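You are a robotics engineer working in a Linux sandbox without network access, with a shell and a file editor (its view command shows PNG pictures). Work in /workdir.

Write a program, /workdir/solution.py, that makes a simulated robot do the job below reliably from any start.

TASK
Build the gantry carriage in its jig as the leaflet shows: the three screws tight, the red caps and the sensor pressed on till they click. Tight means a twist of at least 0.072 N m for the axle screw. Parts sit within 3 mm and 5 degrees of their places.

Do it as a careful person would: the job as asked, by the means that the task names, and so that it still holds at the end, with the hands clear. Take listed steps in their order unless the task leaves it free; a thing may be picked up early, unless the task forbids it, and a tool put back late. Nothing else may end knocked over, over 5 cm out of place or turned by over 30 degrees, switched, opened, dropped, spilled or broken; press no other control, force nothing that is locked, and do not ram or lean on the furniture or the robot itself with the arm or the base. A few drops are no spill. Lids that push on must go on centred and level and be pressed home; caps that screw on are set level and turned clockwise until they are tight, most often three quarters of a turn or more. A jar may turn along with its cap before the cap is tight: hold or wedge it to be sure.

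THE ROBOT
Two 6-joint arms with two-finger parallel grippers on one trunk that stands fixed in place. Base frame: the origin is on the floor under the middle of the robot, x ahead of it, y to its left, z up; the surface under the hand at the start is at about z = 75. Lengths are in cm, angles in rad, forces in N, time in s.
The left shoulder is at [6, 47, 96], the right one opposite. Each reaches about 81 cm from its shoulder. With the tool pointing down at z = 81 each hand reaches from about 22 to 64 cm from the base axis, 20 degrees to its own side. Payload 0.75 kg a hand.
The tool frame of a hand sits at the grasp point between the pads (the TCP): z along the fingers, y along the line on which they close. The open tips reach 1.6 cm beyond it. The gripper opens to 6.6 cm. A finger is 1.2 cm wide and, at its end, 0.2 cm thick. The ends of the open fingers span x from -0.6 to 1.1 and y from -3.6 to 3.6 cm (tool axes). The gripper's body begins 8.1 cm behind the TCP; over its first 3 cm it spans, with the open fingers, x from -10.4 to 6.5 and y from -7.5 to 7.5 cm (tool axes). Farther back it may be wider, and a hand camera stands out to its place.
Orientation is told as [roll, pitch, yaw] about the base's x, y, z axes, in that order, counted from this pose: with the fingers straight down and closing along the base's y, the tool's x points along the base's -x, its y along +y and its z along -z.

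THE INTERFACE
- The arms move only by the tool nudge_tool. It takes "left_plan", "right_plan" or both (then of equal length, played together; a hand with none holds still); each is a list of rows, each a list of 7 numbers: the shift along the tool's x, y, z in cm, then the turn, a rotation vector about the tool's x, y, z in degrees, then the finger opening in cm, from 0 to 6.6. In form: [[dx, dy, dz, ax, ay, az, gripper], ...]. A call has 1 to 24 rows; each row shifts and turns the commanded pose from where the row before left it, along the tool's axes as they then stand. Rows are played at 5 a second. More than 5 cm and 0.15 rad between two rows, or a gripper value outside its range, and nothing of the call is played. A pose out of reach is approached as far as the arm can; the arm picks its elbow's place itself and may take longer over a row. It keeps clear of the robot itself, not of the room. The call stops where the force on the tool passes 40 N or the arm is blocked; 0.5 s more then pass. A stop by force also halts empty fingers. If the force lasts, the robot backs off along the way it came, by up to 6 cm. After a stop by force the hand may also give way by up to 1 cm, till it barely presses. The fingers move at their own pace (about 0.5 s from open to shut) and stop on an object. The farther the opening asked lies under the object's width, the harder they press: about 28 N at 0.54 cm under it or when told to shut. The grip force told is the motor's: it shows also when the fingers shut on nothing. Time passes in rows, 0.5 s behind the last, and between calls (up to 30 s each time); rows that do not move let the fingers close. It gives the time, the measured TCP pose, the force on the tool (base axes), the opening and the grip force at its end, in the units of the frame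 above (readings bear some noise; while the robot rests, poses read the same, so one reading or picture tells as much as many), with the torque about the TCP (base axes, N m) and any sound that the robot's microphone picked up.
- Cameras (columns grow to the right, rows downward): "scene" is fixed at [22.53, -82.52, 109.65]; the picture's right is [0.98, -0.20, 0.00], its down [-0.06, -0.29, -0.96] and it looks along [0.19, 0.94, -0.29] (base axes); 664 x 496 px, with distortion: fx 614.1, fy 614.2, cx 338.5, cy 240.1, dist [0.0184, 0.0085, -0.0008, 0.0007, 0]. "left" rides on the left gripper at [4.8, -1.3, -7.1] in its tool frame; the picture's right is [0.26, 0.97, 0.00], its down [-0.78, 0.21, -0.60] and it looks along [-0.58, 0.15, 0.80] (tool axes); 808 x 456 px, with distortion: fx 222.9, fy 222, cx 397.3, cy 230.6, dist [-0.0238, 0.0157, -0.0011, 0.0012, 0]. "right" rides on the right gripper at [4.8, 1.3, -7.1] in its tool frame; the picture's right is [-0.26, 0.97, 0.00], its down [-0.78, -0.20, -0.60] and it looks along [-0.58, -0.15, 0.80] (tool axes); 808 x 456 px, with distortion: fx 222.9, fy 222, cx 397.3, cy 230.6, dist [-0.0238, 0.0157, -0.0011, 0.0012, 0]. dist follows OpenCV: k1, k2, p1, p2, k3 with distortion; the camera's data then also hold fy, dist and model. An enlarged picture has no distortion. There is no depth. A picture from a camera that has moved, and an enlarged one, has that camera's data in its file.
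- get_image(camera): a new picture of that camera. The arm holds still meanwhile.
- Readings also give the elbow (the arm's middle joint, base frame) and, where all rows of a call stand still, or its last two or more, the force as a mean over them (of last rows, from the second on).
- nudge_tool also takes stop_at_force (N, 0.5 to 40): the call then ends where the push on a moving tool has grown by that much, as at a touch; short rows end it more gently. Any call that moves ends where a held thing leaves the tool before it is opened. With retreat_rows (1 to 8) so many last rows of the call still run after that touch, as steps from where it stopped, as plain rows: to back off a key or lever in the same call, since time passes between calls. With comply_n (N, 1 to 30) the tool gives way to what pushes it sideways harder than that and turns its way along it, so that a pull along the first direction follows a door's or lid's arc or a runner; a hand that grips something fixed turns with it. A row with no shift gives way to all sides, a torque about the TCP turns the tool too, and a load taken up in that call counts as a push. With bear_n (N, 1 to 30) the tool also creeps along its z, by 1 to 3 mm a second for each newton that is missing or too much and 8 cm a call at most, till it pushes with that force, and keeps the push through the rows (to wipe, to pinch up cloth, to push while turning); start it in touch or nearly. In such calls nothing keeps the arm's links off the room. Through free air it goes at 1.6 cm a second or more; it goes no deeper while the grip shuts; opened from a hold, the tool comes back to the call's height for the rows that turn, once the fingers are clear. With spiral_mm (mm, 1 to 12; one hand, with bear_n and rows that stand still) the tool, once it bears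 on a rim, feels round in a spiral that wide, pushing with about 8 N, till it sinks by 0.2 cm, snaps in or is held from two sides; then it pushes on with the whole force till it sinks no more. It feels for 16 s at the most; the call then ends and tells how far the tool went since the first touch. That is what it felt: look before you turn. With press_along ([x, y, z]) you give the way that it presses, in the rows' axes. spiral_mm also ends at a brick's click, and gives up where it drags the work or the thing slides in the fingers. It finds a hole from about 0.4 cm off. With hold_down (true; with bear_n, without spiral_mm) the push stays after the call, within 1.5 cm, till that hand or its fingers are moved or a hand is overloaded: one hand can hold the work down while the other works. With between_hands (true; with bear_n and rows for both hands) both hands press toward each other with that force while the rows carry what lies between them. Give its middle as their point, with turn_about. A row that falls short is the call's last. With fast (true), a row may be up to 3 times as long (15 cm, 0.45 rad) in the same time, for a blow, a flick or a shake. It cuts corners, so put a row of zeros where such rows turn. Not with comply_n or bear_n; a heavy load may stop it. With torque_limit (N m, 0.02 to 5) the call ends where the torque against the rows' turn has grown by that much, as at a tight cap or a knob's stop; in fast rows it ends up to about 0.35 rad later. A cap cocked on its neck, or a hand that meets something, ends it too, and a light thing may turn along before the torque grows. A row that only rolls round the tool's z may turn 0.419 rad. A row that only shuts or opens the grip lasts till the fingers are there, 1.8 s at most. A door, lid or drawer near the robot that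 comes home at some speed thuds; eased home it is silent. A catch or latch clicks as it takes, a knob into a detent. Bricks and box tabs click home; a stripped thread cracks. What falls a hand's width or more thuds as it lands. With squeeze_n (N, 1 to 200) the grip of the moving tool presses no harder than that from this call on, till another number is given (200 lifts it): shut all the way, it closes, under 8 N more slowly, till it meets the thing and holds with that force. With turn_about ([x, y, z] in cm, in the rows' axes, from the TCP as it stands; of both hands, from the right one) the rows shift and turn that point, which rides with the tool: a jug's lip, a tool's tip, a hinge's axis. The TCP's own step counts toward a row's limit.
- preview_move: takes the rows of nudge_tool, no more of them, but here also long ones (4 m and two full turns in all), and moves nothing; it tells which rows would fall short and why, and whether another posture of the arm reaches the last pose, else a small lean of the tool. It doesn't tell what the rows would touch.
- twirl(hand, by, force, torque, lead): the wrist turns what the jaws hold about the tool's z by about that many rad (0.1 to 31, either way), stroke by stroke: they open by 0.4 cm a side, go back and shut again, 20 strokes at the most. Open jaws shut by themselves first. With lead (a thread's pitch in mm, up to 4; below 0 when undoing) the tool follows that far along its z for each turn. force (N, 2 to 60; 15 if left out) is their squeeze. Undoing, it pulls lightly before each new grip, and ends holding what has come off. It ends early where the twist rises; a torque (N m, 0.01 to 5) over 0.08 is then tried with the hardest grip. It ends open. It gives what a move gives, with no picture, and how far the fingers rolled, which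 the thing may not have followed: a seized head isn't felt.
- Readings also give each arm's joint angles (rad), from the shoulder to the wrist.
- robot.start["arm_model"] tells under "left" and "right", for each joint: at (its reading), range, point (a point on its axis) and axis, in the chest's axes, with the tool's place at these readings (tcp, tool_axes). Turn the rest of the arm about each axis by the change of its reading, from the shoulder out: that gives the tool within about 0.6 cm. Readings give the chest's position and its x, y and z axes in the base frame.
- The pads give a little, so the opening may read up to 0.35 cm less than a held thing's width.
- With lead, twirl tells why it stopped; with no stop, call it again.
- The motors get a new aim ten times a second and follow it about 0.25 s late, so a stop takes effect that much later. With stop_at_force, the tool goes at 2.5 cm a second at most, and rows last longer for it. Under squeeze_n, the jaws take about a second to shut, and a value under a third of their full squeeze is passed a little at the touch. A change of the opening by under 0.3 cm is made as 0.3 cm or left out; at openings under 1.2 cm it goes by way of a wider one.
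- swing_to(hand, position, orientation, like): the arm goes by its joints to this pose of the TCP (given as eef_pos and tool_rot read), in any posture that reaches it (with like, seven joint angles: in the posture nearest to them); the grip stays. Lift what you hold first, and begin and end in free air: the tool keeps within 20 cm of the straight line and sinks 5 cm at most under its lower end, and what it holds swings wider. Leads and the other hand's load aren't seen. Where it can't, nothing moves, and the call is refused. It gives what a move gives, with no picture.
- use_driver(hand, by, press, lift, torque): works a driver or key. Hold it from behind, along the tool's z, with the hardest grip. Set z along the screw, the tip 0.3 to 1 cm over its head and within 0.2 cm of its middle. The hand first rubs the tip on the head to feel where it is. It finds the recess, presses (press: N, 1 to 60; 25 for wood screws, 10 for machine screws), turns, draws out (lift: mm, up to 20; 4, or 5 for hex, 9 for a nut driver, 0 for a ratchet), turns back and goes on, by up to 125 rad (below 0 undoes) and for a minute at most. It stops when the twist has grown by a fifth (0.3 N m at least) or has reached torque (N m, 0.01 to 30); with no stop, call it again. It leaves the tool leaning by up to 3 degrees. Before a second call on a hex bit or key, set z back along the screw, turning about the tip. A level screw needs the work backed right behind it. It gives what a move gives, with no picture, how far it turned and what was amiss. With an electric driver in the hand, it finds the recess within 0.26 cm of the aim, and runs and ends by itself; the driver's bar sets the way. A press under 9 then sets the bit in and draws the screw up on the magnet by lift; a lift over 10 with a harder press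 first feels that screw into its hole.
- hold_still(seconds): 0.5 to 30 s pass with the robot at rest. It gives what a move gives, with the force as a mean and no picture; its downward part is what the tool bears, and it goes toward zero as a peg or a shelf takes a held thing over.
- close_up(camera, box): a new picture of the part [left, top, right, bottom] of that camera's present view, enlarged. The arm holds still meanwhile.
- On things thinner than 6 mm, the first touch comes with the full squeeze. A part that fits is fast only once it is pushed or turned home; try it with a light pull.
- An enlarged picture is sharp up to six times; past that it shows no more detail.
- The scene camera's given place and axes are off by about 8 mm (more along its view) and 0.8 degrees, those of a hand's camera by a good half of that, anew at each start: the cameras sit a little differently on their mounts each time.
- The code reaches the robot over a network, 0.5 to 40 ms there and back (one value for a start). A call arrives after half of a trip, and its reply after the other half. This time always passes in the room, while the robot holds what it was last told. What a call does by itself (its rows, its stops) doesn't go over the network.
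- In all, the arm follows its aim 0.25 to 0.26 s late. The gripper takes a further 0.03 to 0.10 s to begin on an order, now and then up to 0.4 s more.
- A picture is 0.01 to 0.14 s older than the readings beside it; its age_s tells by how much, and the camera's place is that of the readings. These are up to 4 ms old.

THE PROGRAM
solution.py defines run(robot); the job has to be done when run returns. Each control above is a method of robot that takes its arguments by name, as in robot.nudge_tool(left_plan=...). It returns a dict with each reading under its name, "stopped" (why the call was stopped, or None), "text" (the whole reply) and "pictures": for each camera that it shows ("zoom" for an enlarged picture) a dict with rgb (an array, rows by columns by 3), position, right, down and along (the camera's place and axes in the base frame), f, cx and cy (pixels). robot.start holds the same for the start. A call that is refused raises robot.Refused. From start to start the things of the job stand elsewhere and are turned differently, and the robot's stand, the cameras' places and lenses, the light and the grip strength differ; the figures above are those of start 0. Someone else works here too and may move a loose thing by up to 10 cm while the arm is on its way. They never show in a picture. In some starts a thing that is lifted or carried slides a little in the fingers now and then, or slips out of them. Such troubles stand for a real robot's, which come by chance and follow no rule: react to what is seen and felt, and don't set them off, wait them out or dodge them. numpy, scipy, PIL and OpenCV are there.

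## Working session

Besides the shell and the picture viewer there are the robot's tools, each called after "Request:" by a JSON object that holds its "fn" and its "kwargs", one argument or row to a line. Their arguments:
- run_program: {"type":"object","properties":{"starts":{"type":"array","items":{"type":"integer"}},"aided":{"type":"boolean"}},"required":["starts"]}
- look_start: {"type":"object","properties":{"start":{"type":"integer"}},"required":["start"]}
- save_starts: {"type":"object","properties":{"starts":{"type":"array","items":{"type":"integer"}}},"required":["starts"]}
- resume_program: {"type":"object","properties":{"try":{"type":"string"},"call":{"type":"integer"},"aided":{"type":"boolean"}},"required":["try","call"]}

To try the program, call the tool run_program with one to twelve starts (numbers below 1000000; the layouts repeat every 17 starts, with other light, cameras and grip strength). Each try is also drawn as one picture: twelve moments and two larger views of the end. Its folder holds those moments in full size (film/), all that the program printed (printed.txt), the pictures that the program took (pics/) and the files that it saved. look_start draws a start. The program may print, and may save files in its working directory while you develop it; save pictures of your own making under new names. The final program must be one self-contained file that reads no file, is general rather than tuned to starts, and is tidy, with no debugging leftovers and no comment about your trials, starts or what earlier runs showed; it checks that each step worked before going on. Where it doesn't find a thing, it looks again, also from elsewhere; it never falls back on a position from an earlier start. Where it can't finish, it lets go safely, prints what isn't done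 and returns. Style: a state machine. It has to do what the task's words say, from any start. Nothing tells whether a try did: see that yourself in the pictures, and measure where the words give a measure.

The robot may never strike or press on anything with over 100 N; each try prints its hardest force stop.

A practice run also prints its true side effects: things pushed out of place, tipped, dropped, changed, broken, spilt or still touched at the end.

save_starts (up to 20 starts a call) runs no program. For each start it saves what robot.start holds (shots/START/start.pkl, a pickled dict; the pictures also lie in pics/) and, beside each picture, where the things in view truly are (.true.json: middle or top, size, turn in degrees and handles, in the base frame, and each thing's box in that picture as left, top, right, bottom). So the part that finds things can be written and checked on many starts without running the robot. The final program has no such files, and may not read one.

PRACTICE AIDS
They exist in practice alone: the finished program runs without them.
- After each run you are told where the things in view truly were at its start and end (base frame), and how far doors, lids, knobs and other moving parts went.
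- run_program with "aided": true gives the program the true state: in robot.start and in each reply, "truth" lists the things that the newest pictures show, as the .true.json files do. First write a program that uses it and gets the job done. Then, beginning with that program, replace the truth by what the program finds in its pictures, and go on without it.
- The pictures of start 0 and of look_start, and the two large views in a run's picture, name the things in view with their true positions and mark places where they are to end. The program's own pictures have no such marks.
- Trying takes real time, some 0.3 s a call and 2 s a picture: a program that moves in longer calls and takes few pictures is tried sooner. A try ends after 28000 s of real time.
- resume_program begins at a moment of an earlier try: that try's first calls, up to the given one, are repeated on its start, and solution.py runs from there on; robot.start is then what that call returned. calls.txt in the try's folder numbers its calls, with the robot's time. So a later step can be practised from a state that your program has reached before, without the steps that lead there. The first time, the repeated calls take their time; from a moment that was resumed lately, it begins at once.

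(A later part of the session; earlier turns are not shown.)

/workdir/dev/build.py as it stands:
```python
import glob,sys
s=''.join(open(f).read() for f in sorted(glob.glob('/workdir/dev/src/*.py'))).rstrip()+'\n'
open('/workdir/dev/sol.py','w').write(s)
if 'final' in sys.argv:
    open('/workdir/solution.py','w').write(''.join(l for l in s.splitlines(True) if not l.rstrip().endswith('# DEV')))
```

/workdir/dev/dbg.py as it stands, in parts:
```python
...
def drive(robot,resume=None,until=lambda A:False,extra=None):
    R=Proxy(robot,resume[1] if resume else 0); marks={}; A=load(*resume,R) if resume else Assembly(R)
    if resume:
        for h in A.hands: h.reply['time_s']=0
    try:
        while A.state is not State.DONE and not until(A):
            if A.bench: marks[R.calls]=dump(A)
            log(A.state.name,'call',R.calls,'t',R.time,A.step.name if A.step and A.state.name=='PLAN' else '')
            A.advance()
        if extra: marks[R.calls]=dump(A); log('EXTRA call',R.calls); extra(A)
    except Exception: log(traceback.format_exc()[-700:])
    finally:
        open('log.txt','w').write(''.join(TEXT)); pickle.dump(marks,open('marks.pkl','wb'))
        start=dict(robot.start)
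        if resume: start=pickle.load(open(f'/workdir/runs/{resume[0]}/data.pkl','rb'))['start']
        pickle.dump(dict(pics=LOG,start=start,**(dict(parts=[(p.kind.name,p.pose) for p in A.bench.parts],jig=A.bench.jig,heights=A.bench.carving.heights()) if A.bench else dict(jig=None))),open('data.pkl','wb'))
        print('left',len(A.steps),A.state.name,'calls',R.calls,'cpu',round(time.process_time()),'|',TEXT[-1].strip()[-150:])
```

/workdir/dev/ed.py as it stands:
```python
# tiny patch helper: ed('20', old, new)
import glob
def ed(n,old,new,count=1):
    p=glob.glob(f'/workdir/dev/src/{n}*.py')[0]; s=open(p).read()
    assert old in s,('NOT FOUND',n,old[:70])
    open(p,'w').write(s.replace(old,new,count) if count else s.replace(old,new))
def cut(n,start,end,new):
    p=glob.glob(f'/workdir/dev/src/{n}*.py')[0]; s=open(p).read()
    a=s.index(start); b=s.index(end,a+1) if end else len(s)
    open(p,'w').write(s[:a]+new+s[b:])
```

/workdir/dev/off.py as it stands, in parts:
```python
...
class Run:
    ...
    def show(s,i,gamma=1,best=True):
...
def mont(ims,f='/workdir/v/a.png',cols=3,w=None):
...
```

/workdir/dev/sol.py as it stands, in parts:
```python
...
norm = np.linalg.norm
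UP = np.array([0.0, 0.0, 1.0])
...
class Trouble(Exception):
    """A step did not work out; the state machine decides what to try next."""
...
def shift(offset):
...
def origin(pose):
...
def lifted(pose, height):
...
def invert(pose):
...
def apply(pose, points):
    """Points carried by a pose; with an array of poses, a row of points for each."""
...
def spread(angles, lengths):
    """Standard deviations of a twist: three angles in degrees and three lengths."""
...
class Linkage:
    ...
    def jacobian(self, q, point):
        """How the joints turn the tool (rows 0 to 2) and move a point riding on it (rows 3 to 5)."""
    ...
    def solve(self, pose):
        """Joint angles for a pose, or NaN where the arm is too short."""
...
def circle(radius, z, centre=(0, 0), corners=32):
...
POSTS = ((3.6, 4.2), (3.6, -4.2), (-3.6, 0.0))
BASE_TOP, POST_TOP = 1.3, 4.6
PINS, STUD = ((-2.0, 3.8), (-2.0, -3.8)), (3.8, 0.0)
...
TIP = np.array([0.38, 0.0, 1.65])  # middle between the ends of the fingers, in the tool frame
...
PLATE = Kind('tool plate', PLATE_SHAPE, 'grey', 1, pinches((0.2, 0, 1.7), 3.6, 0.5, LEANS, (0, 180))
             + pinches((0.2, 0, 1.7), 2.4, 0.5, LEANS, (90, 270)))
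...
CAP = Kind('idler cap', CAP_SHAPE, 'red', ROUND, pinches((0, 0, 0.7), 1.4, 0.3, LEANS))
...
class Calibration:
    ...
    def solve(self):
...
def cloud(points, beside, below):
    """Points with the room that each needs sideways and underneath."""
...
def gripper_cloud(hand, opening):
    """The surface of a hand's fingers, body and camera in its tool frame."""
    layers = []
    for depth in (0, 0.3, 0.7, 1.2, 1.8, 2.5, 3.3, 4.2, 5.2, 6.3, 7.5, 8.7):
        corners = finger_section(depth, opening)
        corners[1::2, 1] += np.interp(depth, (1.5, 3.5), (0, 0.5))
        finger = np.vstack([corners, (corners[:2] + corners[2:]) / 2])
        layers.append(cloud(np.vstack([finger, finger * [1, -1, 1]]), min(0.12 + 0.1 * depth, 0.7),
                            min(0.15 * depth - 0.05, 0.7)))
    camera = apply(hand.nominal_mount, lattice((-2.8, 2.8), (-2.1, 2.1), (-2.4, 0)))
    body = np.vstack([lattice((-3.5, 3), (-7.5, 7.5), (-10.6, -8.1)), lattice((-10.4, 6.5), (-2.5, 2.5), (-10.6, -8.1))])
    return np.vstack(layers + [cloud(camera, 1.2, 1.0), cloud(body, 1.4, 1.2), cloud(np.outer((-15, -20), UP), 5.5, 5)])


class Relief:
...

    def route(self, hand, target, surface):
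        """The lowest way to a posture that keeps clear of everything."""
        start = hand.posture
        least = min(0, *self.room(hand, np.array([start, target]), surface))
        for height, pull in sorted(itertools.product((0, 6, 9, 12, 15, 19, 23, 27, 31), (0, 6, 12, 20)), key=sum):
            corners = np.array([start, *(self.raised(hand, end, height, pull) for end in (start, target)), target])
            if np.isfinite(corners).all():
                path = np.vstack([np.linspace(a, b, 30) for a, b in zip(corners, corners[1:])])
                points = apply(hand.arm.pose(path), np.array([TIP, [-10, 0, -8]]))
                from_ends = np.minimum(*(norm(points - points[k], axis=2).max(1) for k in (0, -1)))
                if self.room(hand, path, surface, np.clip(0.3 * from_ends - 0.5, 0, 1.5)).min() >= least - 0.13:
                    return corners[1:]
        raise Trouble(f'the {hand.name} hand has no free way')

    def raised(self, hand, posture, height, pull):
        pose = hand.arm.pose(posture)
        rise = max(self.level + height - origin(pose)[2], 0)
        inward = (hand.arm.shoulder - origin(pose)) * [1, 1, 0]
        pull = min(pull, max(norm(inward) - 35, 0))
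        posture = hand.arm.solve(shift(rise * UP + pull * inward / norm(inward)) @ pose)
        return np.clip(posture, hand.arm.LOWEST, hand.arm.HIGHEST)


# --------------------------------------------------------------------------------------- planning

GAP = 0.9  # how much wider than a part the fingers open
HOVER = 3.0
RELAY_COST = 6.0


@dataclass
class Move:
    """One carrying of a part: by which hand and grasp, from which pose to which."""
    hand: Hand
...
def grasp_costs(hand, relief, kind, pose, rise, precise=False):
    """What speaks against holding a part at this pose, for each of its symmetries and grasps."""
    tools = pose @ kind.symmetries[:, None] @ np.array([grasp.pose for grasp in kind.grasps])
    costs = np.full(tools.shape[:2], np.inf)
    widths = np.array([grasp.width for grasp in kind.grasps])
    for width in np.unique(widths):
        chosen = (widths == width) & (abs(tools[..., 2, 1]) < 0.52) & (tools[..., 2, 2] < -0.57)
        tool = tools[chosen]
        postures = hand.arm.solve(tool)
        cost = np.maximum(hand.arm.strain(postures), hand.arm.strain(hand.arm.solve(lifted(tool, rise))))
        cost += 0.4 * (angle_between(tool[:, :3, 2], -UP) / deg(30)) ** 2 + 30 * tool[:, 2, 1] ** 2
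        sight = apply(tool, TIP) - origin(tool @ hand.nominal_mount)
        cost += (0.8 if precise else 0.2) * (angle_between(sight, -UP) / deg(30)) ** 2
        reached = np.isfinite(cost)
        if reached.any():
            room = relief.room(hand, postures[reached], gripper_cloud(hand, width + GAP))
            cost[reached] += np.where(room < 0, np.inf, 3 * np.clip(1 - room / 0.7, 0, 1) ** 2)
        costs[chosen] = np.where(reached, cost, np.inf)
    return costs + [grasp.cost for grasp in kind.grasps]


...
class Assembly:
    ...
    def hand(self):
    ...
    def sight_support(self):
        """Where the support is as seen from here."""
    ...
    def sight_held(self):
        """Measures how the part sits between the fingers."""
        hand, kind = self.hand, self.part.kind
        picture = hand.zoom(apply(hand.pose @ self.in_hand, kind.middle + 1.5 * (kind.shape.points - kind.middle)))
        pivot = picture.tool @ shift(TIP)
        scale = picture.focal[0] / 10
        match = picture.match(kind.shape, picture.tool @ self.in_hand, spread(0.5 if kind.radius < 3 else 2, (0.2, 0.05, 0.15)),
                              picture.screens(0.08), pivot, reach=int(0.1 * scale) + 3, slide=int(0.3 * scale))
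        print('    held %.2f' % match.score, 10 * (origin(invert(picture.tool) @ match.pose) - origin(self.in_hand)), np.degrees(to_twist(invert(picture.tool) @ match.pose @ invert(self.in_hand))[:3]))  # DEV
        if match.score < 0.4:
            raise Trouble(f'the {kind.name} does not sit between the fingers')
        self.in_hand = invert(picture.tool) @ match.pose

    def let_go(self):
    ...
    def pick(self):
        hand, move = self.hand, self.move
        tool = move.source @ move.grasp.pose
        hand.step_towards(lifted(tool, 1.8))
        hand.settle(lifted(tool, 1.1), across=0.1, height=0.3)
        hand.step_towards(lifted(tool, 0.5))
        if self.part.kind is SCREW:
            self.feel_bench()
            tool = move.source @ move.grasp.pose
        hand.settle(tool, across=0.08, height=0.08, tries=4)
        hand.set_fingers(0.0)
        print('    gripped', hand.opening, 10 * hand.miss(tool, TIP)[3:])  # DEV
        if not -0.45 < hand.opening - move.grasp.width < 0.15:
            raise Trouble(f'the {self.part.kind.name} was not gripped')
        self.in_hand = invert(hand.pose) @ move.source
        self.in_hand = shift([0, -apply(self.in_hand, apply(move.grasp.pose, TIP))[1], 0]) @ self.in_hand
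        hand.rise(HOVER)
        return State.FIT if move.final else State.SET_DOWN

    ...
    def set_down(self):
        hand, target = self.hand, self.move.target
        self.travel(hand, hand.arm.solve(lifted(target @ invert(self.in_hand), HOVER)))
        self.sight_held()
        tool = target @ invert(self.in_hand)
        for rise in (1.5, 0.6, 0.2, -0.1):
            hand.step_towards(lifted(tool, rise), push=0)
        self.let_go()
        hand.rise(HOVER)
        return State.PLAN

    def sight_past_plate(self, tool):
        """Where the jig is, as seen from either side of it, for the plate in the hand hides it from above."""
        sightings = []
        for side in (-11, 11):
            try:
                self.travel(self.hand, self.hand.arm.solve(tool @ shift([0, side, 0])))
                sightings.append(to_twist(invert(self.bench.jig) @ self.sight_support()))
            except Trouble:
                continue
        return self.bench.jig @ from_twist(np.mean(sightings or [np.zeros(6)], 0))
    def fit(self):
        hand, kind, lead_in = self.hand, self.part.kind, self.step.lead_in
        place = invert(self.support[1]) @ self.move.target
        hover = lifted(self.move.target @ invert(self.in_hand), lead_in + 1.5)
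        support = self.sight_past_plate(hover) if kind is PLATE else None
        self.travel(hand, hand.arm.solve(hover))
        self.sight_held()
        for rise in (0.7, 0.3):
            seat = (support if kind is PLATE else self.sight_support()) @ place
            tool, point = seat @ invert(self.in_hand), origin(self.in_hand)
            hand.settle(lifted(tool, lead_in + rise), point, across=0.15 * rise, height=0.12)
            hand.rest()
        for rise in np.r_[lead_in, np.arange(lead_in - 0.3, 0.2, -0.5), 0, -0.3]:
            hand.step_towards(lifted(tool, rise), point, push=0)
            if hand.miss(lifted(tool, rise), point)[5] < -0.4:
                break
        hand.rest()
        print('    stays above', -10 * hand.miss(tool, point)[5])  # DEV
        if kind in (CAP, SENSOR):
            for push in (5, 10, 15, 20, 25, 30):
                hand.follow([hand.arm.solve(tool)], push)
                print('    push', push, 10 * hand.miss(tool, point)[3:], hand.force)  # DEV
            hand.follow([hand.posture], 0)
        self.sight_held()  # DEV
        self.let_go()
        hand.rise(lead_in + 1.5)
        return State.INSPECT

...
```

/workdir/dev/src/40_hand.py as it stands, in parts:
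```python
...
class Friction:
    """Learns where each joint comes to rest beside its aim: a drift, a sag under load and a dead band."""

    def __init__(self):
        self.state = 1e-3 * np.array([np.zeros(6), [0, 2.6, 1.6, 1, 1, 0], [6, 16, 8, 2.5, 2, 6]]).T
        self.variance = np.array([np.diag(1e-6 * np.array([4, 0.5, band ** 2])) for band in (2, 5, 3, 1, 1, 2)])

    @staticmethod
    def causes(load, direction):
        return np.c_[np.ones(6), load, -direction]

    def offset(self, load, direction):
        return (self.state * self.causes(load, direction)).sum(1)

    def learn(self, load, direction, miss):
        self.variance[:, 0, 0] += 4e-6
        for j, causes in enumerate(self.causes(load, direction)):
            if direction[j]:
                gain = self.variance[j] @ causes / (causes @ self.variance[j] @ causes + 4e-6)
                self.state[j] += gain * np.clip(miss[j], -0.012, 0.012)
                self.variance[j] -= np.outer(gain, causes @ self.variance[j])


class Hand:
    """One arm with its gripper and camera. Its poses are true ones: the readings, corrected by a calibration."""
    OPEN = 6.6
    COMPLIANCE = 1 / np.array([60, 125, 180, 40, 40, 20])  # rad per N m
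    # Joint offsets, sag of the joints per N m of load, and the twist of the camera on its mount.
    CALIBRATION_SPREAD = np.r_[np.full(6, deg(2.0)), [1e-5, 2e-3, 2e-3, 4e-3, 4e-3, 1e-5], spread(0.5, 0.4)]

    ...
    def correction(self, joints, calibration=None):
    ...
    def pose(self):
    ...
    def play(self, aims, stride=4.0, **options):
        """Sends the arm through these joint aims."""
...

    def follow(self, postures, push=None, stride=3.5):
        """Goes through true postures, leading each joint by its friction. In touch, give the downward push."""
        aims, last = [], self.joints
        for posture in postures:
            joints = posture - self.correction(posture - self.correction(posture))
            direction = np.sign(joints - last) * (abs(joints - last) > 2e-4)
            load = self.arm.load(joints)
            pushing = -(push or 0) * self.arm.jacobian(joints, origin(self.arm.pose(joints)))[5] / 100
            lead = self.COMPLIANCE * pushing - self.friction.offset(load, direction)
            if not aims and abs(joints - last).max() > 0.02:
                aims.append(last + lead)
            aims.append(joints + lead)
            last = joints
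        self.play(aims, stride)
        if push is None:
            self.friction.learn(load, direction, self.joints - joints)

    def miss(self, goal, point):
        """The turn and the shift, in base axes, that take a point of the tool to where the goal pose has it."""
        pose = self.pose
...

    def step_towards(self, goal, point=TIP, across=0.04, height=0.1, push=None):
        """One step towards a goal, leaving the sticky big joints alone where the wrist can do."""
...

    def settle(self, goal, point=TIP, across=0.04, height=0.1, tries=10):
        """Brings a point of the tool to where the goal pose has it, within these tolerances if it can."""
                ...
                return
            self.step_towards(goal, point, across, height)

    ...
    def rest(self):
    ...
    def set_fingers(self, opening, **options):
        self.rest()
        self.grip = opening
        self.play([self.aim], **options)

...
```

```bash
cd /workdir && python3 - <<'EOF'
import sys; sys.path.insert(0,'/workdir/dev')
from ed import *
cut('40',"    def learn(","class Hand",'''    def learn(self, load, direction, miss, travel):
        self.variance[:, 0, 0] += 2e-7 + 1e-5 * min(travel, 1)
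        for j, causes in enumerate(self.causes(load, direction)):
            if direction[j]:
                gain = self.variance[j] @ causes / (causes @ self.variance[j] @ causes + self.SCATTER[j] ** 2)
                self.state[j] += gain * np.clip(miss[j], -0.008, 0.008)
                self.variance[j] -= np.outer(gain, causes @ self.variance[j])


''')
ed('40','''a sag under load and a dead band."""
''','''a sag under load and a dead band."""
    SCATTER = 1e-3 * np.array([2, 2.5, 3, 3, 3.5, 4])
''')
ed('40',"[60, 125, 180, 40, 40, 20]","[80, 205, 270, 60, 70, 30]")
cut('40',"    def follow(","    def miss(",'''    def follow(self, postures, push=None, stride=3.5):
        """Goes through true postures, leading each joint by its friction. In touch, give the downward push."""
        aims, first, last, direction = [], self.joints, self.joints, np.zeros(6)
        for posture in postures:
            joints = posture - self.correction(posture - self.correction(posture))
            moves = abs(joints - last) > 2e-4
            direction = np.where(moves, np.sign(joints - last), direction)
            load = self.arm.load(joints)
            pushing = -(push or 0) * self.arm.jacobian(joints, origin(self.arm.pose(joints)))[5] / 100
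            lead = self.COMPLIANCE * pushing - self.friction.offset(load, direction)
            if not aims and abs(joints - last).max() > 0.03:
                aims.append(last + lead)
            aims.append(joints + lead)
            last = np.where(moves, joints, last)
        self.play(aims, stride)
        if push is None:
            self.friction.learn(load, direction, self.joints - joints, norm(joints - first))

''')
cut('40',"    def step_towards(","    def settle(",'''    def posture_near(self, goal, point):
        """A posture close to a nearby goal that leaves the sticky big joints alone where the wrist can do."""
        posture, tolerance = self.posture, spread(1.0, (0.04, 0.04, 0.1))
        slopes = self.arm.jacobian(posture, apply(self.pose, point)) / tolerance[:, None]
        wanted = self.miss(goal, point) / tolerance
        options = []
        for big in itertools.product((False, True), repeat=3):
            used = np.array(big + (True,) * 3)
            change = np.zeros(6)
            change[used] = np.linalg.lstsq(slopes[:, used], wanted, rcond=None)[0]
            options.append((((slopes @ change - wanted) ** 2).sum() + np.dot(big, (0.3, 0.6, 0.4)), posture + change))
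        return min(options, key=lambda option: option[0])[1]

    def step_towards(self, goal, point=TIP, push=None):
        self.follow([self.posture_near(goal, point)], push)
        print('      step', 10 * self.miss(goal, point)[3:], np.degrees(self.miss(goal, point)[:3]), push, self.force)  # DEV

    def wobble_towards(self, goal, point, radius, rows=12):
        """Goes to a nearby goal with the wrist circling, which lets a part find its way. Tells how far short it stays."""
        postures = np.linspace(self.posture, self.posture_near(goal, point), rows + 1)[1:]
        phases = np.arange(rows - 1) * 2 * np.pi / 5
        postures[:-1, 3:5] += np.c_[np.cos(phases) / np.sin(self.joints[4]), np.sin(phases)] * radius / self.arm.HAND
        self.follow(postures, push=0)
        print('      wobble', 10 * self.miss(goal, point)[3:], np.degrees(self.miss(goal, point)[:3]), self.force)  # DEV
        return -self.miss(goal, point)[5]

''')
ed('40',"self.step_towards(goal, point, across, height)","self.step_towards(goal, point)")
ed('40',"""        self.rest()
        self.grip = opening
""","""        self.grip = opening
""")
ed('65',"cloud(camera, 1.2, 1.0), cloud(body, 1.4, 1.2), cloud(np.outer((-15, -20), UP), 5.5, 5)","cloud(camera, 0.6, 0.8), cloud(body, 0.7, 0.9), cloud(np.outer((-15, -20), UP), 5, 5)")
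ed('70',"1 - room / 0.7","1 - room / 1.1")
ed('20',"BASE_TOP, POST_TOP = 1.3, 4.6","BASE_TOP, POST_TOP = 1.3, 4.7")
ed('90',"spread(0.5 if kind.radius < 3 else 2, (0.2, 0.05, 0.15))","spread(0.1 if kind.radius < 3 else 2, (0.2, 0.003, 0.1))")
cut('90',"        self.sight_held()\n        for rise in (0.7","        if kind in (CAP",'''        self.sight_held()
        for attempt in range(12):
            seat = (support if kind is PLATE else self.sight_support()) @ place
            aside = 0.05 * np.sqrt(max(attempt - 2, 0)) * np.array([np.cos(2.4 * attempt), np.sin(2.4 * attempt), 0])
            tool, point = seat @ invert(self.in_hand), origin(self.in_hand)
            hand.settle(lifted(shift(aside) @ tool, lead_in + 0.25), point, across=0.12, height=0.12, tries=3)
            depth = min(lead_in, 0.45)
            if hand.wobble_towards(lifted(shift(aside) @ tool, lead_in - 0.45), point, 0.1) < 0.45 - depth / 2:
                break
            hand.step_towards(lifted(tool, lead_in + 0.8), point, push=0)
            hand.rest()
            self.sight_held()
        for radius in (0.05, 0.12, 0.2):
            if hand.wobble_towards(lifted(tool, -0.2), point, radius) < 0.4:
                break
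        print('    attempts', attempt + 1, 'stays above', -10 * hand.miss(tool, point)[5])  # DEV
''')
ed('90',"        self.sight_held()  # DEV\n        self.let_go()","        self.let_go()")
ed('90',"""        hand.step_towards(lifted(tool, 1.8))
        hand.settle(lifted(tool, 1.1), across=0.1, height=0.3)
        hand.step_towards(lifted(tool, 0.5))
""","""        hand.settle(lifted(tool, 1.4), across=0.2, height=0.3)
        hand.step_towards(lifted(tool, 0.5))
""")
ed('90',"hand.settle(tool, across=0.08, height=0.08, tries=4)","hand.settle(tool, across=0.1, height=0.1, tries=4, push=0)")
ed('40',"height=0.1, tries=10):","height=0.1, tries=6, push=None):")
ed('40',"self.step_towards(goal, point)\n","self.step_towards(goal, point, push)\n")
EOF
python3 dev/build.py; sed -i 's#^sed -n "/${2:-.}/,\\$p" /workdir/runs/$1/log.txt | grep -v "^      step"#sed -n "/${2:-.}/,\\$p" /workdir/runs/$1/log.txt | grep -v "^      ${3:-step}"#' dev/lg; cat > solution.py <<'EOF'
import sys; sys.path.insert(0,'/workdir/dev')
from dbg import *
def run(robot): drive(robot,('016_start0',227),until=lambda A:len(A.steps)<=7)
EOF
```

```text
(no output)
```

Request:
{"fn": "resume_program", "kwargs": {
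  "try": "016_start0",
  "call": 227
}}

```text
start 0: the program ran to its end; ended at 369 s after 113 calls; force stops 0; side effects: none; picture: runs/021_start0/film.png
truly, at the start (base frame, cm): round spacer middle [55.0, -5.9, 75.5], turned -25.0 degrees; round spacer middle [23.6, 1.4, 75.5], turned 62.0 degrees; hexagon spacer middle [45.6, 23.1, 75.5], turned 127.0 degrees; round spacer middle [52.0, 10.8, 75.5], turned 9.0 degrees; round spacer middle [37.6, 21.7, 75.5], turned -128.0 degrees; hexagon spacer middle [37.7, 13.6, 75.5], turned -111.0 degrees; guide wheel middle [56.5, -0.2, 75.5], turned 72.0 degrees; guide wheel middle [54.5, 32.7, 75.5], turned 161.0 degrees; guide wheel middle [34.5, 42.1, 75.5], turned 52.0 degrees; tool plate middle [28.4, 22.1, 76.6], turned -91.0 degrees; belt idler middle [32.5, -26.4, 75.7], turned -123.0 degrees; belt idler middle [36.9, -11.9, 75.7], turned 161.0 degrees; axle screw middle [49.8, -12.3, 75.3], turned -17.0 degrees; axle screw middle [31.9, -10.8, 75.3], turned 104.0 degrees; axle screw middle [27.5, -23.8, 75.3], turned -41.0 degrees; idler cap middle [46.5, 17.0, 75.5], turned 5.0 degrees
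truly, at the end (base frame, cm): round spacer middle [55.0, -5.9, 75.5], turned -25.0 degrees; round spacer middle [43.1, -3.4, 76.9], turned -84.0 degrees; hexagon spacer middle [45.6, 23.1, 75.5], turned 127.0 degrees; round spacer middle [43.2, 5.0, 79.0], turned 106.0 degrees; round spacer middle [43.2, 5.0, 76.9], turned 74.0 degrees; hexagon spacer middle [35.9, 0.8, 76.9], turned 30.0 degrees; guide wheel middle [35.9, 0.8, 77.9], turned -7.0 degrees; guide wheel middle [43.1, -3.4, 77.9], turned -114.0 degrees; guide wheel middle [43.1, 4.9, 77.9], turned 129.0 degrees; tool plate middle [28.4, 22.1, 76.6], turned -91.0 degrees; belt idler middle [32.5, -26.4, 75.7], turned -123.0 degrees; belt idler middle [36.9, -11.9, 75.7], turned 161.0 degrees; axle screw middle [49.8, -12.3, 75.3], turned -17.0 degrees; axle screw middle [31.9, -10.8, 75.3], turned 104.0 degrees; axle screw middle [27.5, -23.8, 75.3], turned -41.0 degrees; idler cap middle [46.5, 17.0, 75.5], turned 5.0 degrees
left 11 APPROACH calls 340 cpu 6 | File "/workdir/dev/sol.py", line 1017, in route
    raise Trouble(f'the {hand.name} hand has no free way')
sol.Trouble: the right hand has no free way
```

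```bash
cd /workdir && dev/lg 021_start0 | sed 's/\(wobble [^]]*\]\).*/\1/' | cut -c1-100
```

```text
FIT call 227 t 0 
 held 0.68 [ 0.35 0.03 -0.73] [-0. -0.01 0.05] #0
 support 0.92 [ 1.15 -0.23 0.77] [-0.28 0.39 -0.05] #1
 wobble [0.29 0.22 0.42]
 wobble [ 0.58 -0.28 -2.83]
 attempts 1 stays above 0.8303647765941946
 support 0.93 [ 0.69 -0.02 0.52] [-0.18 0.28 -0. ] #2
 inspected 0.73 [-0.38 -0.06 0.99] [ 0.22 -0.09 0.07] #3
PLAN call 239 t 237.7 guide wheel on the rear left post
 move left True 0.6 [34.52 41.94 75.1 ] [43.06 4.95 77.48] tilts [15, 15]
 located 0.84 [-0.39 0.33 1.49] #5
 gripped 3.76 [0.41 0.37 0.06]
FIT call 248 t 248.2 
 held 0.74 [ 0.03 0.04 -0.34] [ 0.01 -0.02 -0.01] #6
 support 0.97 [ 0.25 -0.93 0.86] [ 0. -0.21 0.07] #7
 wobble [-0.61 -0.25 -1.04]
 wobble [-0.3 -0.12 -2.78]
 attempts 1 stays above 0.7759810590513894
 support 0.94 [ 0.1 -1.03 0.67] [-0.22 -0.18 0.06] #8
 inspected 0.83 [ 0.11 -1.21 1.13] [-0.01 -0.27 0.09] #9
PLAN call 260 t 263.3 guide wheel on the rear right post
 move left True 1.0 [54.51 32.43 75.31] [43.01 -3.45 77.48] tilts [25, 25]
 located 0.97 [ 1.14 -0.46 0.75] #11
 gripped 3.77 [ 0.06 -0.78 1.11]
FIT call 271 t 274.5 
 held 0.88 [ 0.03 0.04 -0.23] [0.03 0.02 0.01] #12
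 support 0.96 [ 1.21 -0.07 0.73] [-0.08 -0.2 0.06] #13
 wobble [-0.08 0.34 -1.45]
 wobble [ 0.48 0.1 -2.77]
 attempts 1 stays above 0.773838246428511
 support 0.95 [1.26 0.04 0.88] [-0.11 -0.65 0.09] #14
 inspected 0.91 [-0.38 0.04 0.26] [ 0.51 0.04 -0.2 ] #15
PLAN call 285 t 295.3 guide wheel on the front post
 move left True 2.3 [56.31 -0.32 75.24] [35.83 0.79 77.48] tilts [35, 35]
 located 0.92 [ 1.81 -0.68 0.67] #17
 gripped 3.77 [-0.95 -0.08 0.18]
FIT call 297 t 313.8 
 held 0.89 [0.86 0.03 0.21] [0.07 0.01 0.03] #18
 support 0.94 [ 0.54 -0.8 1.14] [-0.33 -0.02 0. ] #19
 wobble [0.64 0.68 0.94]
 wobble [-0.16 0.7 -2.99]
 attempts 1 stays above 0.9865494292913013
 support 0.95 [ 0.46 -1.42 0.97] [0.31 0.05 0.06] #20
 inspected 0.92 [0.21 0.15 0.92] [-0.17 -0.23 0.39] #21
PLAN call 311 t 330.2 upper round spacer on the rear left post
 move left True 1.6 [51.9 10.6 75.33] [43.06 4.95 78.58] tilts [20, 20]
 located 1.00 [ 1.34 -0.41 0.18] #23
 gripped 1.46 [-0.19 -0.45 -0.9 ]
FIT call 323 t 340.8 
 held 0.79 [-1.25 0.03 0.09] [0.03 0. 0.01] #24
 support 0.91 [1.01 0.18 0.65] [ 0.21 -0.29 0.07] #25
 wobble [-0.54 0.39 1.79]
 wobble [-0.92 0.88 -2.88]
 attempts 1 stays above 0.8830526285581186
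 support 0.85 [1.28 0.12 0.75] [0.1 0.17 0.16] #26
 inspected 0.85 [-0.07 -1.03 0.59] [ 0.1 -0.34 -0.2 ] #27
PLAN call 337 t 362.0 upper round spacer on the rear right post
 move right True 2.9 [54.87 -6.08 75.16] [43.01 -3.45 78.58] tilts [25, 25]
wer())()
 ~~~~~~~~~~~~~~~~~~~~~~~~~~~~~~~~~~~~~~^^
 File "/workdir/dev/sol.py", line 1339, in approach
 self.travel(hand, hand.arm.solve(lifted(move.source @ move.grasp.pose, HOVER)))
 ~~~~~~~~~~~^^^^^^^^^^^^^^^^^^^^^^^^^^^^^^^^^^^^^^^^^^^^^^^^^^^^^^^^^^^^^^^^^^^^
 File "/workdir/dev/sol.py", line 1260, in travel
 self.go(hand, posture)
 ~~~~~~~^^^^^^^^^^^^^^^
 File "/workdir/dev/sol.py", line 1271, in go
 hand.follow(relief.route(hand, posture, surface))
 ~~~~~~~~~~~~^^^^^^^^^^^^^^^^^^^^^^^^
 File "/workdir/dev/sol.py", line 1017, in route
 raise Trouble(f'the {hand.name} hand has no free way')
sol.Trouble: the right hand has no free way
```

```bash
cd /workdir && python3 - <<'EOF'
import sys; sys.path.insert(0,'/workdir/dev')
from ed import *
cut('65',"    def route(",None,'''    def route(self, hand, target, surface):
        """A short and low way to a posture that keeps clear of everything, and the stride to take it with."""
        ends = np.array([hand.posture, target])
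        least = min(0, *self.room(hand, ends, surface)) - 0.13

        def corners(postures):
            return apply(hand.arm.pose(postures), np.array([TIP, [-10, 0, -8]]))

        def free(starts, stops, count):
            path = np.linspace(starts, stops, count + 2)[1:-1].reshape(-1, 6)
            from_ends = norm(corners(path)[:, None] - corners(ends), axis=3).max(2).min(1)
            room = self.room(hand, path, surface, np.clip(0.3 * from_ends - 0.5, 0, slack))
            return (room.reshape(count, -1) >= least).all(0)

        sideways = np.vstack([np.zeros(3), circle(7, 0, corners=8), circle(16, 0, corners=8)])
        offsets = (sideways + np.outer((0, 2.5, 5, 9, 14, 20, 26), UP)[:, None]).reshape(-1, 3)
        for slack, stride in ((1.6, 3.5), (0.5, 1.2)):
            exits = [np.clip(hand.arm.solve(shift(offsets) @ hand.arm.pose(end)), hand.arm.LOWEST, hand.arm.HIGHEST)
                     for end in ends]
            exits = [near[np.isfinite(near).all(1)] for near in exits]
            first, second = (near[free(end, near, 16)] for end, near in zip(ends, exits))
            ways = np.stack(np.broadcast_arrays(ends[0], first[:, None], second, ends[1]), 2).reshape(-1, 4, 6)
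            ways = ways[norm(np.diff(corners(ways)[:, :, 0], axis=1), axis=2).sum(1).argsort()]
            for batch in np.split(ways, range(20, len(ways), 200)):
                for count in (1, 4, 12):
                    batch = batch[free(batch[:, 1], batch[:, 2], count)]
                for way in batch:
                    if free(way[1], way[2], 80):
                        return way[1:], stride
        raise Trouble(f'the {hand.name} hand has no free way')


''')
ed('90',"        hand.follow(relief.route(hand, posture, surface))\n","        way, stride = relief.route(hand, posture, surface)\n        print('      way', origin(hand.arm.pose(way)).round().tolist(), stride)  # DEV\n        hand.follow(way, stride=stride)\n")
EOF
python3 dev/build.py; cat > dev/rs <<'EOF'
#!/bin/bash
# rs RUN CALL 'until-expression'
cd /workdir; python3 dev/build.py
if [ "$1" = 0 ]; then R=None; else R="('$1',$2)"; fi
cat > solution.py <<EOT
import sys; sys.path.insert(0,'/workdir/dev')
from dbg import *
def run(robot): drive(robot,$R,until=lambda A:${3:-False})
EOT
EOF
chmod +x dev/rs; sed -i 's/(\(APPROACH\)/(      way|\1/; s/\^(APPROACH/^(      way|APPROACH/' dev/lg; sed -i "s/except Exception: log(traceback.format_exc()\[-700:\])/except Trouble as e: log('TROUBLE',e)\n    except Exception: log(traceback.format_exc()[-500:])/" dev/dbg.py; dev/rs 021_start0 337 'len(A.steps)<=7'
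```

```text
(no output)
```

Request:
{"fn": "resume_program", "kwargs": {
  "try": "021_start0",
  "call": 337
}}

```text
start 0: the program ran to its end; ended at 388 s after 20 calls; force stops 0; side effects: gc lower1 is still touched; picture: runs/022_start0/film.png
truly, at the start (base frame, cm): round spacer middle [55.0, -5.9, 75.5], turned -25.0 degrees; round spacer middle [23.6, 1.4, 75.5], turned 62.0 degrees; hexagon spacer middle [45.6, 23.1, 75.5], turned 127.0 degrees; round spacer middle [52.0, 10.8, 75.5], turned 9.0 degrees; round spacer middle [37.6, 21.7, 75.5], turned -128.0 degrees; hexagon spacer middle [37.7, 13.6, 75.5], turned -111.0 degrees; guide wheel middle [56.5, -0.2, 75.5], turned 72.0 degrees; guide wheel middle [54.5, 32.7, 75.5], turned 161.0 degrees; guide wheel middle [34.5, 42.1, 75.5], turned 52.0 degrees; tool plate middle [28.4, 22.1, 76.6], turned -91.0 degrees; belt idler middle [32.5, -26.4, 75.7], turned -123.0 degrees; belt idler middle [36.9, -11.9, 75.7], turned 161.0 degrees; axle screw middle [49.8, -12.3, 75.3], turned -17.0 degrees; axle screw middle [31.9, -10.8, 75.3], turned 104.0 degrees; axle screw middle [27.5, -23.8, 75.3], turned -41.0 degrees; idler cap middle [46.5, 17.0, 75.5], turned 5.0 degrees
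truly, at the end (base frame, cm): round spacer middle [43.0, -3.2, 80.5], turned -27.0 degrees; round spacer middle [43.1, -3.4, 76.9], turned -84.0 degrees; hexagon spacer middle [45.6, 23.1, 75.5], turned 127.0 degrees; round spacer middle [43.1, 5.0, 79.0], turned 101.0 degrees; round spacer middle [43.1, 5.0, 76.9], turned 74.0 degrees; hexagon spacer middle [35.9, 0.8, 76.9], turned 29.0 degrees; guide wheel middle [35.9, 0.8, 77.9], turned -7.0 degrees; guide wheel middle [43.1, -3.4, 77.9], turned -115.0 degrees; guide wheel middle [43.1, 5.0, 77.9], turned 128.0 degrees; tool plate middle [28.4, 22.1, 76.6], turned -91.0 degrees; belt idler middle [32.5, -26.4, 75.7], turned -123.0 degrees; belt idler middle [36.9, -11.9, 75.7], turned 161.0 degrees; axle screw middle [49.8, -12.3, 75.3], turned -17.0 degrees; axle screw middle [31.9, -10.8, 75.3], turned 104.0 degrees; axle screw middle [27.5, -23.8, 75.3], turned -41.0 degrees; idler cap middle [46.5, 17.0, 75.5], turned 5.0 degrees
left 11 FIT calls 357 cpu 1 | TROUBLE the round spacer does not sit between the fingers
```

```bash
cd /workdir && grep way runs/022_start0/log.txt | head -3; dev/lg 022_start0 | sed 's/\(wobble [^]]*\]\).*/\1/' | cut -c1-100
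```

```text
      way [[42.0, 5.0, 83.0], [29.0, 45.0, 103.0], [29.0, 45.0, 103.0]] 3.5
      way [[29.0, -45.0, 103.0], [38.0, -6.0, 89.0], [54.0, -6.0, 80.0]] 3.5
      way [[54.0, -6.0, 79.0], [42.0, -3.0, 83.0], [42.0, -3.0, 83.0]] 3.5
 located 0.97 [1.05 2.13 2.08] #1
 gripped 1.45 [-1.25 -1.89 0.05]
FIT call 354 t 385.6 
 held 0.40 [1.66 0.01 0.81] [ 0. 0. -0.] #2
TROUBLE the round spacer does not sit between the fingers
```

```bash
cd /workdir && cat > dev/t9.py <<'EOF'
from off import *
ims=[]
for run,i in (('022_start0',2),('021_start0',24),('017_start0',57),('022_start0',1),('021_start0',0),('021_start0',6)):
    ims.append(Run(run).show(i,0.7))
mont(ims,cols=3,w=660)
EOF
python3 dev/t9.py
```

```text
(no output)
```

View /workdir/v/a.png

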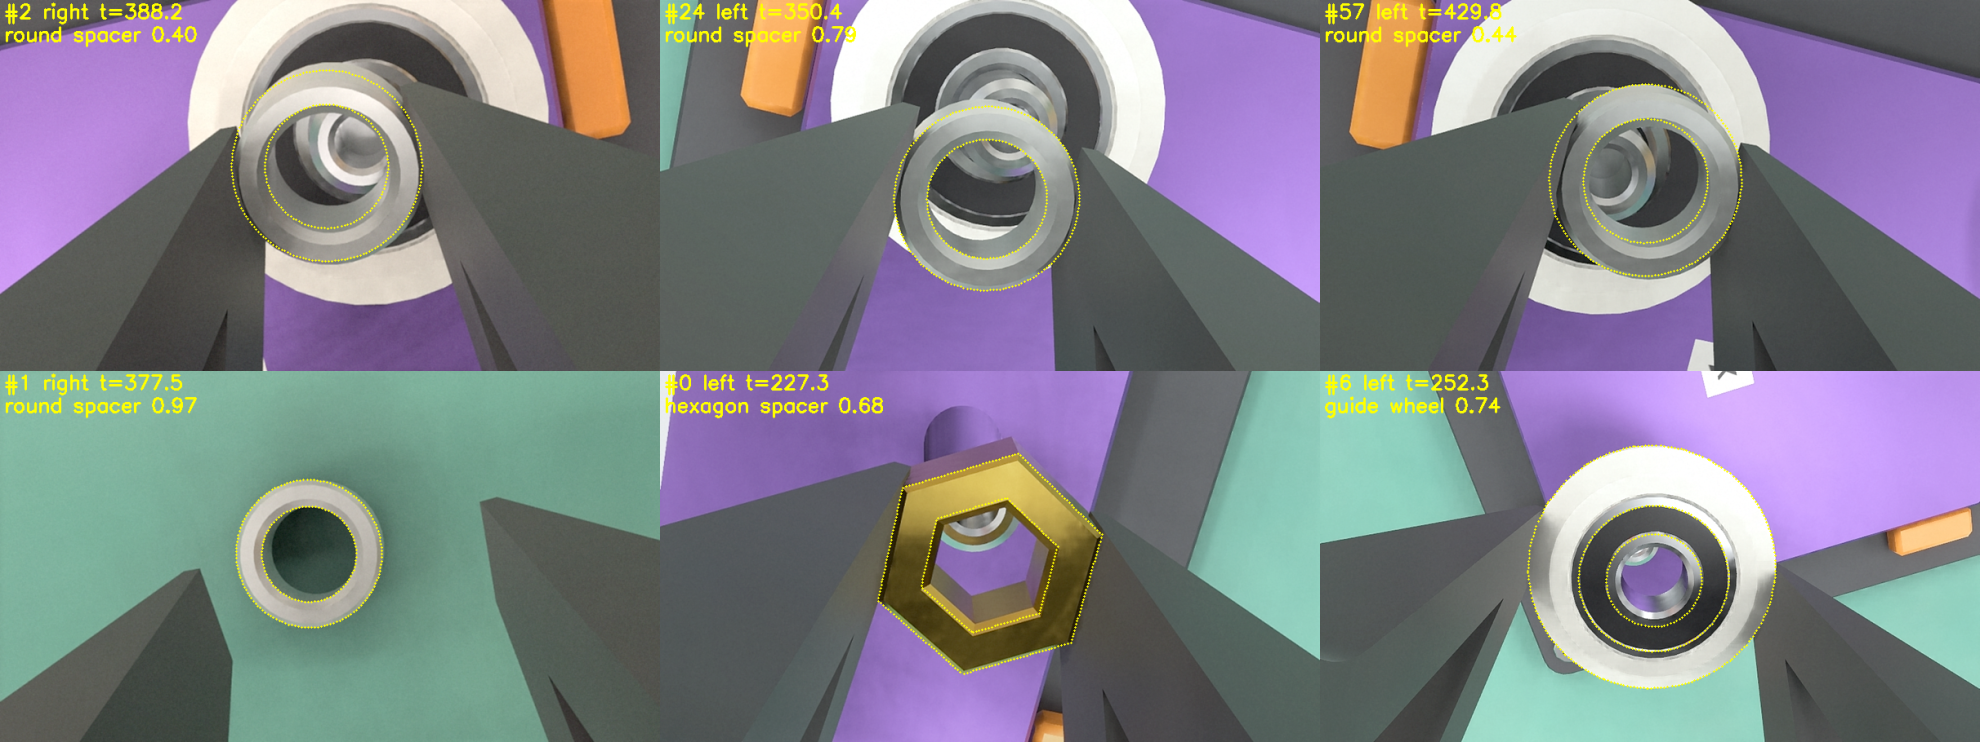

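```bash
cd /workdir; ls; ls dev dev/src; wc -l dev/src/*; cat dev/rs; cat dev/lg; cat dev/dbg.py
```

```text
dev
pics
runs
shots
solution.py
start0
v
dev:
__pycache__
an1.py
an2.py
an3.py
an4.py
an5.py
an6.py
build.py
calib0.py
dbg.py
ed.py
edge.py
geo.py
geo2.py
geo3.py
geo4.py
geo5.py
geo6.py
kin.py
lg
mont.py
off.py
plotq.py
reb.py
rect.py
rs
sol.py
src
t1.py
t10.py
t11.py
t12.py
t2.py
t3.py
t4.py
t5.py
t6.py
t7.py
t8.py
t9.py
topdown.py
why.py
x0.pkl

dev/src:
10_geometry.py
20_shapes.py
25_kinds.py
30_pictures.py
40_hand.py
50_calibration.py
60_bench.py
65_room.py
70_plan.py
80_survey.py
85_steps.py
90_assembly.py
  168 dev/src/10_geometry.py
  136 dev/src/20_shapes.py
   66 dev/src/25_kinds.py
  212 dev/src/30_pictures.py
  182 dev/src/40_hand.py
   59 dev/src/50_calibration.py
  121 dev/src/60_bench.py
   92 dev/src/65_room.py
   77 dev/src/70_plan.py
   78 dev/src/80_survey.py
   28 dev/src/85_steps.py
  256 dev/src/90_assembly.py
 1475 total
#!/bin/bash
# rs RUN CALL 'until-expression'
cd /workdir; python3 dev/build.py
if [ "$1" = 0 ]; then R=None; else R="('$1',$2)"; fi
cat > solution.py <<EOT
import sys; sys.path.insert(0,'/workdir/dev')
from dbg import *
def run(robot): drive(robot,$R,until=lambda A:${3:-False})
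EOT
#!/bin/bash
# lg RUN [from-pattern] : the log without servo steps
sed -n "/${2:-.}/,\$p" /workdir/runs/$1/log.txt | grep -v "^      ${3:-step}" | awk '/^      pic/{p=$2;next} /^(      way|APPROACH|PICK|NEXT_STEP|INSPECT)/{next} {sub(/^ +/," ");gsub(/ +/," ");print $0 (p?" " p:"");p=""}' | cut -c1-150
# development helpers (not part of the final program)
import sys,pickle,time,io,copy,traceback,zlib,builtins; sys.path.insert(0,'/workdir/dev')
import sol
from sol import *
np.set_printoptions(precision=2,suppress=True,linewidth=220)
LOG=[]; TEXT=[]
def log(*a):
    f=io.StringIO(); builtins.print(*a,file=f); TEXT.append(f.getvalue())
sol.print=log
_init=Picture.__init__
def init(self,hand,data):
    _init(self,hand,data)
    if data is not hand.lens:
        d=dict(data); d['rgb']=cv2.imencode('.png',d['rgb'],[cv2.IMWRITE_PNG_COMPRESSION,1])[1]
        self.index=len(LOG); LOG.append(dict(hand=hand.name,joints=hand.joints,opening=hand.opening,data=d,cal=hand.calibration,fits=[],time=hand.reply['time_s']))
        log('      pic #%d'%self.index)
Picture.__init__=init
NAMES={id(k.shape):k.name for k in KINDS}; NAMES[id(JIG)]='jig'
def note(self,name,m):
    if hasattr(self,'index'): LOG[self.index]['fits'].append((name,m.pose,m.score))
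    return m
_match=Picture.match; _ms=Picture.match_screw
Picture.match=lambda self,shape,*a,**k: note(self,NAMES.get(id(shape),'fingers'),_match(self,shape,*a,**k))
Picture.match_screw=lambda self,*a,**k: note(self,'axle screw',_ms(self,*a,**k))
class Proxy:
    def __init__(s,robot,calls=0): s.robot=robot; s.calls=calls; s.start=robot.start; s.Refused=robot.Refused; s.time=0
    def __getattr__(s,name):
        def f(**k):
            s.calls+=1; r=getattr(s.robot,name)(**k); s.time=r.get('time_s',s.time)
            if 'sound' in r['text'].lower() or 'click' in r['text'].lower() or r['stopped']: log('      !!',s.calls,r['stopped'],[l for l in r['text'].splitlines() if 'sound' in l.lower() or 'click' in l.lower()])
            return r
        return f
class P(pickle.Pickler):
    def persistent_id(s,o):
        if isinstance(o,Proxy): return 'robot'
        if isinstance(o,Kind): return 'K'+o.name
        if isinstance(o,Carving) and False: return None
class U(pickle.Unpickler):
    def persistent_load(s,i): return s.proxy if i=='robot' else next(k for k in KINDS if k.name==i[1:])
def dump(A):
    for h in A.hands: h.reply={k:v for k,v in h.reply.items() if k!='pictures'}; h.lens['rgb']=np.zeros_like(h.lens['rgb'])
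    c=A.bench.carving; cells=c.cells; c.cells=None
    f=io.BytesIO(); P(f).dump(A); c.cells=cells; return zlib.compress(f.getvalue(),1)
def load(run,call,proxy=None):
    u=U(io.BytesIO(zlib.decompress(pickle.load(open(f'/workdir/runs/{run}/marks.pkl','rb'))[call]))); u.proxy=proxy; A=u.load()
    A.bench.carving.cells=Carving(A.bench.level).cells; return A
def drive(robot,resume=None,until=lambda A:False,extra=None):
    R=Proxy(robot,resume[1] if resume else 0); marks={}; A=load(*resume,R) if resume else Assembly(R)
    if resume:
        for h in A.hands: h.reply['time_s']=0
    try:
        while A.state is not State.DONE and not until(A):
            if A.bench: marks[R.calls]=dump(A)
            log(A.state.name,'call',R.calls,'t',R.time,A.step.name if A.step and A.state.name=='PLAN' else '')
            A.advance()
        if extra: marks[R.calls]=dump(A); log('EXTRA call',R.calls); extra(A)
    except Trouble as e: log('TROUBLE',e)
    except Exception: log(traceback.format_exc()[-500:])
    finally:
        open('log.txt','w').write(''.join(TEXT)); pickle.dump(marks,open('marks.pkl','wb'))
        start=dict(robot.start)
        if resume: start=pickle.load(open(f'/workdir/runs/{resume[0]}/data.pkl','rb'))['start']
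        pickle.dump(dict(pics=LOG,start=start,**(dict(parts=[(p.kind.name,p.pose) for p in A.bench.parts],jig=A.bench.jig,heights=A.bench.carving.heights()) if A.bench else dict(jig=None))),open('data.pkl','wb'))
        print('left',len(A.steps),A.state.name,'calls',R.calls,'cpu',round(time.process_time()),'|',TEXT[-1].strip()[-150:])
```

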